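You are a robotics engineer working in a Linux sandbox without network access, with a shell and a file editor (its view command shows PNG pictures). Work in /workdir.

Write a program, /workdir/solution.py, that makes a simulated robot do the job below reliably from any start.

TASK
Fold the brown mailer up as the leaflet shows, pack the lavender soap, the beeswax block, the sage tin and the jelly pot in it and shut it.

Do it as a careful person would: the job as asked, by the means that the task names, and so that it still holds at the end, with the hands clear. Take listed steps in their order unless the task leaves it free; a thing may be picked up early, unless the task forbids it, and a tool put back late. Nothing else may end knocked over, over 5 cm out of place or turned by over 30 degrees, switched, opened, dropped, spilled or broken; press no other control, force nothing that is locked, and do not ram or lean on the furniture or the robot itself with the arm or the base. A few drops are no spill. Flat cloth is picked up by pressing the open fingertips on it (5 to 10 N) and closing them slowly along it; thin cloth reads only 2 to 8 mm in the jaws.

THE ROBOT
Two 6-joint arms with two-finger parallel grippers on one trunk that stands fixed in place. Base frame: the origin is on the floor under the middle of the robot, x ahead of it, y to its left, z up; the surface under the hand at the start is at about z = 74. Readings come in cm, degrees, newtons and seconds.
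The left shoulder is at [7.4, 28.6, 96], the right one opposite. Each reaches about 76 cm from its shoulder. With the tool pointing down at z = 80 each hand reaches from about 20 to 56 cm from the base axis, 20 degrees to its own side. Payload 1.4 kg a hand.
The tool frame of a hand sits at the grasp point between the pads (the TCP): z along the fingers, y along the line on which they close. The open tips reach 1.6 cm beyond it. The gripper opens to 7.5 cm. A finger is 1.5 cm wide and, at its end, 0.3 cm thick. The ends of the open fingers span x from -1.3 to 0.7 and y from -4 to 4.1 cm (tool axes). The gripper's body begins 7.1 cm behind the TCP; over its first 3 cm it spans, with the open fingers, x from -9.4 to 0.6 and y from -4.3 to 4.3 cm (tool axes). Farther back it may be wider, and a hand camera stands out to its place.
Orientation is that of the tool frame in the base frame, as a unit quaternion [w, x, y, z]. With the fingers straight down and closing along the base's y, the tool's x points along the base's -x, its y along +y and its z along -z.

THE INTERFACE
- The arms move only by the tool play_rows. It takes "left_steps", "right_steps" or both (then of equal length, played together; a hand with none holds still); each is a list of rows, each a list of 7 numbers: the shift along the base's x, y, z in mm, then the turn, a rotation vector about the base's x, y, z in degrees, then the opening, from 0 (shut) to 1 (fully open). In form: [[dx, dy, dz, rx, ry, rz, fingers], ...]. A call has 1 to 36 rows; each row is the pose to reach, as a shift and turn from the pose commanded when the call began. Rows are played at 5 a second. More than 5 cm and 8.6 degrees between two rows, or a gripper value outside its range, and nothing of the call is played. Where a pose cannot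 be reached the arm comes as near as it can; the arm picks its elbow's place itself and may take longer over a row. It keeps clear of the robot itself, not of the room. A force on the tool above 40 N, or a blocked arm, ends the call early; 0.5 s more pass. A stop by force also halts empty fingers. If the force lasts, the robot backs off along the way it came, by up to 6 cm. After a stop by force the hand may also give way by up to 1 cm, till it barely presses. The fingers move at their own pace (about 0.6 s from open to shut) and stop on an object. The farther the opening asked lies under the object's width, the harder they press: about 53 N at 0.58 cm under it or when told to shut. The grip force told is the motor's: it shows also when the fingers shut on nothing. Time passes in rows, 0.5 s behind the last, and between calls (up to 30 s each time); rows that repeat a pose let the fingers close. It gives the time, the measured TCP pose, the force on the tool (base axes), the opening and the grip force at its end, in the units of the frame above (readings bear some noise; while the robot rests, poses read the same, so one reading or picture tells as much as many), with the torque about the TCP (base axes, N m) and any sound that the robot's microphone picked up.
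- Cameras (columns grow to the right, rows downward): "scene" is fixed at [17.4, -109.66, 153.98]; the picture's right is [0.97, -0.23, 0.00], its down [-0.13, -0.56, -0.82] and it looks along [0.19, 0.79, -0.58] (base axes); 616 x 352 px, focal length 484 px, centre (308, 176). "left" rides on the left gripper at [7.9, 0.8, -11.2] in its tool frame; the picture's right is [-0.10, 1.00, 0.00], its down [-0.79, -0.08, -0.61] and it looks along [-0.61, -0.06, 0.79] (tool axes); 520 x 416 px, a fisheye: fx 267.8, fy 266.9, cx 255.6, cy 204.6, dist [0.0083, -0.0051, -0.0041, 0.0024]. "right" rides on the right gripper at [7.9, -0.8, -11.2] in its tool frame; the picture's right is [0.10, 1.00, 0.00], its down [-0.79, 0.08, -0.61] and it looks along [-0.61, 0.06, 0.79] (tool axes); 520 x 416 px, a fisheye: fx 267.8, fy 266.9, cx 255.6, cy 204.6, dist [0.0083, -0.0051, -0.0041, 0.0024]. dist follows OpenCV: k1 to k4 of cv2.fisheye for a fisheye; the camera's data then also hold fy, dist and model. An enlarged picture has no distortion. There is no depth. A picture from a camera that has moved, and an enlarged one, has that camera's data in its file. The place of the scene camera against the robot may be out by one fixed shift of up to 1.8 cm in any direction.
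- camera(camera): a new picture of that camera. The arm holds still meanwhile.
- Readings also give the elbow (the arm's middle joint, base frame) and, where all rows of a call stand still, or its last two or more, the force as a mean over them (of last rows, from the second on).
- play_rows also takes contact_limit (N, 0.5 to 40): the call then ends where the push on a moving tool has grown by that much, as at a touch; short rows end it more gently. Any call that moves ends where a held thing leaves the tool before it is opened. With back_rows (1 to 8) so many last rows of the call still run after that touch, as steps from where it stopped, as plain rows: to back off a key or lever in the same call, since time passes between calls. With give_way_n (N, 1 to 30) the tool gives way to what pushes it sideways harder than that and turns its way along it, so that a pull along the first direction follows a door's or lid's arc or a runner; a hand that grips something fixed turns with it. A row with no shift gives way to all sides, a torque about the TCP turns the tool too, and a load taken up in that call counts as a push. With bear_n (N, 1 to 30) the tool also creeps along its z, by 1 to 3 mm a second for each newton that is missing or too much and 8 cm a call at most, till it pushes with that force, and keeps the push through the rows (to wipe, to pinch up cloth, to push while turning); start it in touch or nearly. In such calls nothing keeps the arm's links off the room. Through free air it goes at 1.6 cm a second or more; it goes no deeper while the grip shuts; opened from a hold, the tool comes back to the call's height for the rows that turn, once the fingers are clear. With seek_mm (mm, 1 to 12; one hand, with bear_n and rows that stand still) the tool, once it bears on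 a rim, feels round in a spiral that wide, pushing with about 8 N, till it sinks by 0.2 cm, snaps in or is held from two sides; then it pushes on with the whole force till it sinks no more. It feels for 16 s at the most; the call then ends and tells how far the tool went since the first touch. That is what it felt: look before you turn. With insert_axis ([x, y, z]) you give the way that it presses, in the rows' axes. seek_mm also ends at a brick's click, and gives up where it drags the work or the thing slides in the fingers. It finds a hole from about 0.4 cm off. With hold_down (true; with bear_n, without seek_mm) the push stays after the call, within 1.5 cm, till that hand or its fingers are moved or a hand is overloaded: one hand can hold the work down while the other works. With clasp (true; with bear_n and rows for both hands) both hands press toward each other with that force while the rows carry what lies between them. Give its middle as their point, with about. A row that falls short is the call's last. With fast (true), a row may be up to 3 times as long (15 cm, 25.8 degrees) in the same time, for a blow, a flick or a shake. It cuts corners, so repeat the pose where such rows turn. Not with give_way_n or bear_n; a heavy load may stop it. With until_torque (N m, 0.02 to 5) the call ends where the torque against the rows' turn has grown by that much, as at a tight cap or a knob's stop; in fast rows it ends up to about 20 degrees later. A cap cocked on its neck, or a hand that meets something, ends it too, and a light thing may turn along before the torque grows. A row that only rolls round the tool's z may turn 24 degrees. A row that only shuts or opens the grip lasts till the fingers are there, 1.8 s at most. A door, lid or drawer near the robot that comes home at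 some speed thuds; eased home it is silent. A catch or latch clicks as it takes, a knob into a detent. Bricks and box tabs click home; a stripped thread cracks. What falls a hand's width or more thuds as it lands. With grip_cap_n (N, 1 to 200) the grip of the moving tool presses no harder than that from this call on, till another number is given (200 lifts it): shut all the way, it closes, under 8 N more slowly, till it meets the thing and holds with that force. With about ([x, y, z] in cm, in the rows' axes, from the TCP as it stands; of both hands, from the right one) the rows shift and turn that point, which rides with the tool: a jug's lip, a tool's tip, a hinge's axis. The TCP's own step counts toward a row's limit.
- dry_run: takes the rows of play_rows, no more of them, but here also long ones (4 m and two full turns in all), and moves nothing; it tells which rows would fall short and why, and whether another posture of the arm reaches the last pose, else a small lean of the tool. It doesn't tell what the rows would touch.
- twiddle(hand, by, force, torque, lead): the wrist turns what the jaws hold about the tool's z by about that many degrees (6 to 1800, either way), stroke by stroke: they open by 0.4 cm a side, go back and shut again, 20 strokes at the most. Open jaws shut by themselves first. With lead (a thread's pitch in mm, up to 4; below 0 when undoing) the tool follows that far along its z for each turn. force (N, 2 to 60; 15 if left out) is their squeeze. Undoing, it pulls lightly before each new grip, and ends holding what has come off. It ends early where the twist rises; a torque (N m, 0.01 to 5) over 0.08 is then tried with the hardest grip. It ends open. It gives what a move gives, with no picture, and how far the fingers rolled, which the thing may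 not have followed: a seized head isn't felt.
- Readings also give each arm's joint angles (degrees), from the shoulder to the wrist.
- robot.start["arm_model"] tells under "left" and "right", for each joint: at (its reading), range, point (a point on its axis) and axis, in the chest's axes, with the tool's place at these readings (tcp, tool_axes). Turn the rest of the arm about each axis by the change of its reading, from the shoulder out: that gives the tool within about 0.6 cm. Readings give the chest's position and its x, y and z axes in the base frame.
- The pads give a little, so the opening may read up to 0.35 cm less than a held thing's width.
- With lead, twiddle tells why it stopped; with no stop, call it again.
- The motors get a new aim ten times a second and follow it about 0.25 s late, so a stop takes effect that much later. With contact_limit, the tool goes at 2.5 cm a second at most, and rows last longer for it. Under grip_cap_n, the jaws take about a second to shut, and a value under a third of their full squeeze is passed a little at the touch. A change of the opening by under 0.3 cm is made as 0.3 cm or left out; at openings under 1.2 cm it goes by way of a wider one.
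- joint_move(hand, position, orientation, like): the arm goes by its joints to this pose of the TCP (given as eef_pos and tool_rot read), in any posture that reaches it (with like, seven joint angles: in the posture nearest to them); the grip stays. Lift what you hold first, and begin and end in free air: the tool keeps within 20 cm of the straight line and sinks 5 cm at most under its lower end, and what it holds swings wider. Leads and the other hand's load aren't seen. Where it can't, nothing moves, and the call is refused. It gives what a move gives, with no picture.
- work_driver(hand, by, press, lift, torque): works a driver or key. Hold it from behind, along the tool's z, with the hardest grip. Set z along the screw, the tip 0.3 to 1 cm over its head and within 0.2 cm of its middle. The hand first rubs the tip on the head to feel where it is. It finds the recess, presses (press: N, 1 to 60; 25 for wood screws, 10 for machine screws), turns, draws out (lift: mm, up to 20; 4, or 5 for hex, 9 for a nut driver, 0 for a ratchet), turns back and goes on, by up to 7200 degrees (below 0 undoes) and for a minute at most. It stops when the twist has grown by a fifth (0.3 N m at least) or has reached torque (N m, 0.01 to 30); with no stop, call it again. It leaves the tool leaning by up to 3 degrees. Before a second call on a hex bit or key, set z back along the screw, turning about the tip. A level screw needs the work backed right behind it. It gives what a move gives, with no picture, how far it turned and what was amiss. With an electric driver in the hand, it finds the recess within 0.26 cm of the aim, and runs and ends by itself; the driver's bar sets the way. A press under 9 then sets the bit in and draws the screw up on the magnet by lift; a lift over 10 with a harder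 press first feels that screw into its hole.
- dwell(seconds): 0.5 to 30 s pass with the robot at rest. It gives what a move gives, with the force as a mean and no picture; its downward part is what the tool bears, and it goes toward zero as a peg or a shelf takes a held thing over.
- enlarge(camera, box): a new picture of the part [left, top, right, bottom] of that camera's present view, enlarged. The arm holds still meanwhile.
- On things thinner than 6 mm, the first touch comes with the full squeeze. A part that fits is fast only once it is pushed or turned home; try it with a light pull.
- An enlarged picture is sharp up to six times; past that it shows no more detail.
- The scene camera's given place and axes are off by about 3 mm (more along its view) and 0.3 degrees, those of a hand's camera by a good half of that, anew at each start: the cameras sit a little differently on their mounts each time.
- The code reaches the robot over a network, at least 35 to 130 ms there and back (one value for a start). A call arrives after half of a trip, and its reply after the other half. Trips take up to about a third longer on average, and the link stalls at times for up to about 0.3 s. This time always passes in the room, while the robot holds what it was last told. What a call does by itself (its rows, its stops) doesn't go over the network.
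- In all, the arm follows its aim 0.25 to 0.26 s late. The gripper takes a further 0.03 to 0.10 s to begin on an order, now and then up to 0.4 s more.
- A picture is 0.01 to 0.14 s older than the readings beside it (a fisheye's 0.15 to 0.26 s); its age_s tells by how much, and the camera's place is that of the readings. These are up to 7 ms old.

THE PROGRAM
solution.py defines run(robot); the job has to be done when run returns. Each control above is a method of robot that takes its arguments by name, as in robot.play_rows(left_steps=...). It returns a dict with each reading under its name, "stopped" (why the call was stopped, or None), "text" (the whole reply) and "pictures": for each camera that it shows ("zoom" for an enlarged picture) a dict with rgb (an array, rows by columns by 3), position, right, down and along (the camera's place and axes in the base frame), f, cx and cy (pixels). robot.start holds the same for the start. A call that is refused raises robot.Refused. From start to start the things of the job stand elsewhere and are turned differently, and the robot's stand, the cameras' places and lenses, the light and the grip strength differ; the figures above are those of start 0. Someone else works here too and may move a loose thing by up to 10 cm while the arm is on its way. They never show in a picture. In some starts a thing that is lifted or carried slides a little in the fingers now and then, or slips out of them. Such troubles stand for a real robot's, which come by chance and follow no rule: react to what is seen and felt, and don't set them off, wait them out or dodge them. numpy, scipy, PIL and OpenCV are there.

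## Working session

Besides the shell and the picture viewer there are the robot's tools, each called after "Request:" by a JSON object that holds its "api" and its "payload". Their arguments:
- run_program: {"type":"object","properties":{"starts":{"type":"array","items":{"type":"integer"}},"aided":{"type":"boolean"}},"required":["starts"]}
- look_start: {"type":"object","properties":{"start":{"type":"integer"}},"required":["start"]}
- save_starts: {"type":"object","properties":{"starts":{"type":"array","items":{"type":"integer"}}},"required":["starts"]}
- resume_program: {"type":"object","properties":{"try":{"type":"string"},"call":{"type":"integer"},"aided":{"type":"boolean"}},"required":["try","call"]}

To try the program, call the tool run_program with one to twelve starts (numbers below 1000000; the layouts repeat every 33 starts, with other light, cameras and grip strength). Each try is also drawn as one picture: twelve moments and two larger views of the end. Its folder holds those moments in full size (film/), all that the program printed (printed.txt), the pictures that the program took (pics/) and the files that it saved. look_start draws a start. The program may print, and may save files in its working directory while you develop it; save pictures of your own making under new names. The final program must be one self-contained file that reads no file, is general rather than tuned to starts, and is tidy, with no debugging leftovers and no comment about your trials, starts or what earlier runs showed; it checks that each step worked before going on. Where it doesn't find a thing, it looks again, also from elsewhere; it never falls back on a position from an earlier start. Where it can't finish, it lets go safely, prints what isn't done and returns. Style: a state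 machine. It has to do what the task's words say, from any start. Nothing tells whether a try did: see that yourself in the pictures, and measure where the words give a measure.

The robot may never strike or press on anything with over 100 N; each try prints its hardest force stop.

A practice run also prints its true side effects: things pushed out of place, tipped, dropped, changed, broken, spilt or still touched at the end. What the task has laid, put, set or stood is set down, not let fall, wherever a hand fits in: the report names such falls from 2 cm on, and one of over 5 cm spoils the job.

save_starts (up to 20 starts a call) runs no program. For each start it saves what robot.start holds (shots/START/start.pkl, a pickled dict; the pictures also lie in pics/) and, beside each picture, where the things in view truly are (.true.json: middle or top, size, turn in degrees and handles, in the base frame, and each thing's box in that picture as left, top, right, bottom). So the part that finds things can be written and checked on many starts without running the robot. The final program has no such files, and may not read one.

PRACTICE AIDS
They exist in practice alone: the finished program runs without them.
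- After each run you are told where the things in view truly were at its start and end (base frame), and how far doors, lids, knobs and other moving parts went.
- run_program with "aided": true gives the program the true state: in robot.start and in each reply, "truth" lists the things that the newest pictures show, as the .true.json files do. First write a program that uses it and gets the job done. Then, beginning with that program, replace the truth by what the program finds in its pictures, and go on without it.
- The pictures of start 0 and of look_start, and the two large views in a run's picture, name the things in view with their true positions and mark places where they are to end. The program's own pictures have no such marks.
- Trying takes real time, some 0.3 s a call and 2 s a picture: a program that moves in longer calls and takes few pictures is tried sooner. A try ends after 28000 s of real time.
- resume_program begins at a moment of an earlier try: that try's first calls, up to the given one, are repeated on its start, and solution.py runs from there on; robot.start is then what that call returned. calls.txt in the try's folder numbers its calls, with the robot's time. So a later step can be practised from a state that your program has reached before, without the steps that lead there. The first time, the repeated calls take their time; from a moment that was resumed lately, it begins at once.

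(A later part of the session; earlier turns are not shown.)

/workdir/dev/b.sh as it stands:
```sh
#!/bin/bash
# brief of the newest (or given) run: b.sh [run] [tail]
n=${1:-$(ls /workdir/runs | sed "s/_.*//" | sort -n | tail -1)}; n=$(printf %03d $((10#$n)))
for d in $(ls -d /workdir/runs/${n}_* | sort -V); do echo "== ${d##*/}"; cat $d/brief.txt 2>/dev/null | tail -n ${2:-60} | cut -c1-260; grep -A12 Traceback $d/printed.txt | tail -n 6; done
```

```bash
cd /workdir/dev && cp -r src old/src_102 && ls old && wc -l src/* && ./b.sh 102 260 | head -150
```

```text
k1.py
k2.py
k3.py
k4.py
k5.py
k6.py
src_058
src_073
src_074
src_083
src_088
src_090
src_090b
src_091
src_092
src_097
src_098
src_102
t1.py
t10.py
t11.py
t12.py
t13.py
t14.py
t15.py
t16.py
t17.py
t18.py
t19.py
t2.py
t20.py
t3.py
t4.py
t5.py
t6.py
t7.py
t8.py
t9.py
x_e1.py
x_e10.py
x_e11.py
x_e12.py
x_e13.py
x_e14.py
x_e15.py
x_e16.py
x_e17.py
x_e18.py
x_e19.py
x_e2.py
x_e20.py
x_e21.py
x_e22.py
x_e23.py
x_e24.py
x_e25.py
x_e26.py
x_e27.py
x_e28.py
x_e29.py
x_e3.py
x_e30.py
x_e4.py
x_e5.py
x_e6.py
x_e7.py
x_e8.py
x_e9.py
   195 src/a_geom.py
    94 src/b_kin.py
   228 src/c_fit.py
   253 src/d_world.py
   229 src/e_body.py
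   341 src/f_plan.py
   139 src/g_things.py
   194 src/h_look.py
   328 src/i_hands.py
   463 src/j_fold.py
   156 src/k_pack.py
   362 src/l_job.py
  2982 total
== 102_start101
#0 survey | BOX 43.6 -7.6 9
#14 clear | BLOCK [50.2 35.7 75.]
#36 back_wall flick:l | beL 16
#60 back_wall pry:l | back 16
#93 back_wall bend:back !! #109 Tro the left hand did not get to [39.2 -2.1 92.2] @ bring<overlook<arrive<approach<prepare<bend | 
#109 recover | 
#121 back_wall bend:back | back 40 wL 8
#144 back_wall bend:back | back 72 beL 10
#166 back_wall bend:back | back 85 beL -2 beR -8
#179 front_wall haul scoop_front:r | BOX 45.0 -0.3 7 front 70 back 79
#225 front_wall haul bend:front | BOX 41.9 -1.0 5 front 88 feL -13(b-6) feR -13(b-6)
#262 ears bend:feR | BOX 42.9 -0.3 12 feR 8
#293 ears haul bend:feL | BOX 41.7 -0.1 3 front 77 feL 90
#332 ears bend:beL | back 71 beL 87
#345 ears bend:feR | feR 102
#369 ears bend:beR | beR 86
#380 side_walls flick:r | oR 33
#396 side_walls bend:front | front 89
#417 side_walls bend:back | BOX 40.9 -0.1 0 back 86
#441 side_walls roll:r=2 press_home:r | oR 90 tR 89 iR 90 feR 90
#460 side_walls flick:l | oL 32
#485 side_walls roll:l=2 press_home:l | oL 90 tL 85(b90) iL 94(b90)
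#518 wings turn_wing:l | tL 85(b90) wL 69
#545 wings bend:wL | lid -7(b-2) tL 85(b90) wL 89
#568 wings turn_wing:r | back 90 lid -1 tL 85(b90) wR 69(b65)
#592 wings bend:wR | lid -6(b-2) tL 85(b90) wR 88
#613 pack | lid -1 tL 85(b90) POT in[2.7 -5.2 2.2]
#638 pack !! #642 Tro the sage tin is not where it was @ spot<take_up<towards_slot | tL 85(b90)
#642 recover | tL 85(b90)
#653 pack | tL 85(b90) TIN in[-2.3 -4.5 1.5]
#694 pack | tL 85(b90) SOAP in[-1. 4.9 1.5]
#720 pack | tL 85(b90) BLOCK in[-0.5 0.5 1.3]
#748 tuck turn_tuck | tuck 52 tL 85(b90) tR 94(b90)
#777 shut shut_lid | BOX 40.0 -0.8 -2 lid 91 tuck 89 tL 85(b90)
END #836 cpu 139 real 2718
== 102_start104
#0 survey | BOX 44.5 -0.9 -28
#14 clear | SOAP [44.9 -44.5 75.2]
#43 clear | TIN [44.6 33.1 75.2]
#65 back_wall flick:r | beR 15
#91 back_wall pry:r | back 24
#124 back_wall bend:back | back 42
#148 back_wall bend:back | back 71 beR 10
#169 back_wall bend:back | back 87 beL -12(b-6) beR -8
#184 front_wall haul scoop_front:l | BOX 46.2 0.7 -15 front 59 back 79
#235 front_wall haul bend:front | BOX 41.5 0.1 -2 front 88 feL -12(b-8) feR -12
#270 ears bend:feL | front 76 feL 91
#294 ears bend:beL | back 70 beL 86
#307 ears bend:feR | feR 98
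#329 ears bend:beR | beR 92(b95)
#341 side_walls flick:r | oR 33
#355 side_walls bend:front | front 88
#374 side_walls bend:back | back 88
#396 side_walls roll:r=2 press_home:r | oR 90 tR 93 iR 87(b90) feR 90
#419 side_walls flick:l | oL 33
#444 side_walls roll:l=2 press_home:l | oL 90 tL 87(b90) iL 92
#473 wings turn_wing:l | wL 69
#504 wings bend:wL | lid -6(b-3) wL 89
#529 wings turn_wing:r | lid -1 wR 69(b64)
#558 wings bend:wR | lid -7(b-2) wR 93
#578 pack | lid -1 POT in[2.6 -5.3 2.2]
#602 pack | TIN in[-2.5 -4.6 1.5]
#629 pack | SOAP in[-0.6 4.7 1.5]
#656 pack | BLOCK in[-0.4 0.3 1.3]
#682 tuck turn_tuck | tuck 49
#707 shut shut_lid | BOX 40.2 -0.6 -5 lid 91 tuck 89
END #769 cpu 120 real 2524
== 102_start105
#0 survey | BOX 40.1 -5.1 -3
#17 clear !! #23 Tro the jelly pot is not where it was @ spot<take_up | 
#23 recover | 
#33 clear | POT [48.3 -38.2 75.9]
#68 clear | TIN [44.9 34.2 75.2] err[0.1 2.1 0.]
#90 back_wall flick:l | beL 10
#112 back_wall pry:l | back 19
#145 back_wall bend:back | back 41 wR 9
#169 back_wall bend:back | back 69
#188 back_wall bend:back | back 82 beL -2
#201 back_wall bend:back | beR -5
#214 front_wall haul scoop_front:l | BOX 45.1 -0.1 -12 front 53 back 77
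#261 front_wall haul bend:front | BOX 42.8 0.2 -5 front 84
#299 ears bend:feR | BOX 43.9 0.7 1 feR 15
#327 ears haul bend:feL | BOX 41.2 0.2 1 front 76 feL 94
#365 ears bend:beL | back 70 beL 88
#378 ears bend:feR | feR 99
#397 ears bend:beR | beR 86
#409 side_walls flick:r | oR 31
#424 side_walls bend:front | front 85
#447 side_walls bend:back | back 85
#464 side_walls roll:r=2 press_home:r | front 88(b95) oR 90 tR 79(b90) iR 100(b90) feR 90
#486 side_walls flick:l | oL 33 tR 79(b90) iR 100(b90)
#511 side_walls roll:l=2 press_home:l | oL 90 tL 87 iL 92 feL 90 tR 80(b90) iR 101(b90) beR 90
#543 wings turn_wing:l | back 90 wL 69(b53) tR 79(b90) iR 100(b90)
#569 wings bend:wL | lid -6(b-3) wL 92 tR 79(b90) iR 100(b90)
#599 wings turn_wing:r | lid -1 tL 94(b90) iL 87(b90) tR 79(b90) iR 100(b90) wR 69(b65)
#625 wings bend:wR | lid -6(b-3) tR 79(b90) iR 100(b90) wR 86
#649 pack | lid -1 tR 79(b90) iR 100(b90) POT in[2.7 -5.4 2.2]
#681 pack | tR 79(b90) iR 100(b90) TIN in[-2.4 -4.9 1.5]
#711 pack | tR 79(b90) iR 100(b90) SOAP [45.1 -33.3 75.2]
#733 pack | tR 79(b90) iR 100(b90) SOAP in[-0.7 4.3 1.5]
#758 pack | tR 79(b90) iR 100(b90) BLOCK in[-0.3 0.1 1.3]
#785 tuck turn_tuck | tuck 48 tR 79(b90) iR 100(b90)
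#814 shut shut_lid | BOX 39.4 -0.1 -1 lid 91 tuck 89 tR 79(b90) iR 100(b90)
END #876 cpu 154 real 2747
== 102_start109
#0 survey | BOX 35.2 4.5 -29
#14 back_wall flick:r | beR 20
#44 back_wall pry:r | back 18
#77 back_wall bend:back | back 41
#99 back_wall bend:back | back 71 beR 10
#119 back_wall bend:back | back 86 beL -10(b-6) beR -3
#134 front_wall haul scoop_front:l | BOX 43.1 0.3 -5 front 72 back 76
#183 front_wall haul bend:front | BOX 40.5 -0.1 0 front 88 feL -13(b-6) feR -13(b-6)
#225 ears bend:feL | front 77 feL 92
#252 ears bend:beL | back 68 beL 88
#265 ears bend:feR | feR 96
#288 ears bend:beR | beR 91
#301 side_walls flick:r | oR 32
#318 side_walls bend:front | front 89
#339 side_walls bend:back | back 87
#360 side_walls roll:r=2 press_home:r | oR 90 tR 91 iR 88 feR 90
#379 side_walls flick:l | oL 32
#404 side_walls roll:l=2 press_home:l | oL 90 tL 84(b90) iL 95(b90)
#441 wings turn_wing:l | tL 84(b90) iL 95(b90) wL 69(b61)
#470 wings bend:wL | lid -7(b-2) tL 84(b90) iL 95(b90) wL 89
#494 wings turn_wing:r | lid -2 tL 84(b90) iL 95(b90) wR 69
#524 wings bend:wR | lid -7(b-2) tL 84(b90) iL 95(b90) wR 90
#550 pack | lid -1 tL 84(b90) iL 95(b90) POT in[2.4 -5.5 2.2]
#578 pack | tL 84(b90) iL 95(b90) TIN in[-2.2 -4.5 1.5]
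#604 pack | tL 84(b90) iL 95(b90) SOAP in[-0.7 4.4 1.5]
#632 pack | tL 84(b90) iL 95(b90) BLOCK in[-0.2 0.3 1.3]
#656 tuck turn_tuck | tuck 49 tL 84(b90) iL 95(b90)
#684 shut shut_lid | BOX 39.6 -0.4 -1 back 91 lid 91 tuck 88 tL 84(b90) iL 95(b90)
#737 shut press_lid | tL 84(b90) iL 95(b90)
END #754 cpu 128 real 2583
== 102_start111
#0 survey | BOX 28.2 -0.6 26
#14 clear | SOAP [45.1 -35.4 75.2]
#37 back_wall flick:r | beR 17
#65 back_wall pry:r | back 21
#103 back_wall bend:back | back 42
#126 back_wall bend:back haul | BOX 33.8 0.4 14
#143 back_wall bend:back | back 70 beR 8(b17)
#165 back_wall bend:back | back 84 beR -2
#179 front_wall haul scoop_front:r | BOX 45.4 0.2 9 front 59 back 79
#232 front_wall haul bend:front | BOX 42.4 0.0 4 front 84
#271 ears bend:feL | front 71 feL 91
#296 ears bend:beL | back 66 beL 88
#307 ears bend:feR | feR 100
```

```bash
cd /workdir; cat dev/build.py; ls | head -30
```

```text
import sys,glob
def text(extra=()):
    return ''.join(open(f).read() for f in sorted(glob.glob('/workdir/dev/src/*.py')))+''.join('\n\n'+open(f).read() for f in extra)
if __name__=='__main__':
    import base64,zlib,pickle
    args=[a for a in sys.argv[1:] if ':' not in a and '=' not in a]; t=text(['/workdir/dev/x_base.py']+['/workdir/dev/'+a for a in args] if args else [])
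    states=[]
    for a in sys.argv[1:]:
        if ':' in a:
            k,tag,*opts=a.split(':'); f=glob.glob('/workdir/runs/%s/state_%s.pkl'%(k,tag))[0]
            print(f, 'call', pickle.load(open(f,'rb'))[1])
            states.append((base64.b64encode(zlib.compress(open(f,'rb').read())),dict(o.split('=') for o in opts)))
        elif '=' in a: t+='\n%s=%r\n'%tuple(a.split('='))
    if states: t+='\nSTATE=%r\n'%states
    import dis,builtins,types,re
    code=compile(t,'solution.py','exec'); g={'__name__':'x'}; exec(code,g)
    def walk(c):
        for i in dis.get_instructions(c):
            if i.opname=='LOAD_GLOBAL' and i.argval not in g and not hasattr(builtins,i.argval) and i.argval not in ('STATE','LAST'): print('UNDEFINED',i.argval,'in',c.co_name)
        for k in c.co_consts:
            if isinstance(k,types.CodeType): walk(k)
    walk(code)
    known=set(re.findall(r'def (\w+)',t))|{n for l in t.split('\n') if re.search(r'[^=!<>]=[^=]',l) for n in re.findall(r'\.(\w+)',re.split(r' [-+|&]?= ',l)[0])}|set(re.findall(r'^    (\w+)\b.* = ',t,re.M))
    for n in set(re.findall(r'\b(?:self|b)\.(\w+)',t))-known-{'__dict__'}: print('NO ATTRIBUTE',n)
    open('/workdir/solution.py','w').write(t)
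dev
pics
runs
shots
solution.py
start0
```

```bash
cd /workdir/dev && ./b.sh 102 260 | grep -E "==|pack|shut|END|!!" | cut -c1-200 | sed -n 45,150p
```

```text
#680 pack | lid -1 POT in[2.7 -5.3 2.2]
#713 pack | TIN in[-2.2 -4.6 1.5]
#738 pack | SOAP in[-0.9 4.2 1.5]
#766 pack | BLOCK in[-0.3 0.3 1.3]
#818 shut shut_lid | BOX 39.9 0.4 2 lid 91 tuck 89
END #883 cpu 154 real 2724
== 102_start118
#647 pack | lid -1 POT in[2.5 -5.2 2.2]
#674 pack | TIN in[-2.5 -4.8 1.5]
#698 pack | 
#706 pack | SOAP in[-1.2 4.7 1.5]
#747 pack | BLOCK in[-0.2 0.2 1.3]
#805 shut shut_lid | back 91 lid 91 tuck 88
#859 shut press_lid | 
END #875 cpu 142 real 2735
== 102_start121
#587 pack | POT in[2.3 -6.1 2.2]
#615 pack | TIN in[-2.8 -5.2 1.5]
#649 pack | SOAP in[-0.8 4.6 1.5]
#677 pack | BLOCK in[-0.6 0.1 1.3]
#734 shut shut_lid | BOX 39.0 0.1 -5 lid 91 tuck 88 POT in[2.4 -6. 2.2] err[3.2 1.3 0.] TIN in[-2.7 -5.1 1.5] err[2.4 -0.9 0.]
END #794 cpu 126 real 2561
== 102_start122
#620 pack | lid -1 tL 82(b90) iL 97(b90) POT in[2.8 -5.5 2.2]
#652 pack | tL 82(b90) iL 97(b90) TIN in[-2.4 -4.6 1.5]
#677 pack | tL 82(b90) iL 97(b90) SOAP [35.8 -39.3 75.2]
#702 pack | tL 82(b90) iL 97(b90) SOAP in[-0.9 4.5 1.5]
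#731 pack | tL 82(b90) iL 97(b90) BLOCK in[-0.6 0.3 1.3]
#787 shut shut_lid | BOX 39.4 -0.7 -3 lid 91(b88) tuck 89 tL 82(b90) iL 97(b90)
#843 shut press_lid | tL 82(b90) iL 98(b90)
END #860 cpu 125 real 2720
== 102_start124
#672 pack !! #677 Tro the jelly pot is not where it was @ spot<take_up<towards_slot | lid -1
#688 pack | POT in[2.6 -5.5 2.2]
#729 pack | TIN in[-2.4 -4.7 1.5]
#758 pack | SOAP [41.6 -36. 75.2]
#785 pack | SOAP in[-0.9 4.6 1.5]
#811 pack | BLOCK in[-0.4 -0. 1.3]
#871 shut shut_lid | BOX 39.5 0.4 2 back 91 lid 89 tuck 91
#929 shut press_lid | 
END #943 cpu 150 real 2910
== 102_start128
#596 pack | POT in[2.4 -5. 2.2]
#622 pack | TIN in[-2.2 -4.7 1.5]
#647 pack | SOAP in[-1. 4.5 1.5]
#675 pack | BLOCK in[0. 0.2 1.3]
#730 shut shut_lid | BOX 40.0 0.1 3 back 91 lid 83 tuck 96(b90)
#784 shut press_lid | lid 91(b88) tuck 89
END #801 cpu 138 real 2745
== 102_start129
#594 pack | lid -1 POT in[2.4 -5.5 2.2]
#620 pack | TIN in[-2.4 -4.7 1.5]
#644 pack | SOAP in[-0.9 4.6 1.5]
#672 pack | BLOCK in[-0.4 0.2 1.3]
#724 shut shut_lid | BOX 39.4 0.2 6 lid 88 tuck 91
END #788 cpu 133 real 2587
```

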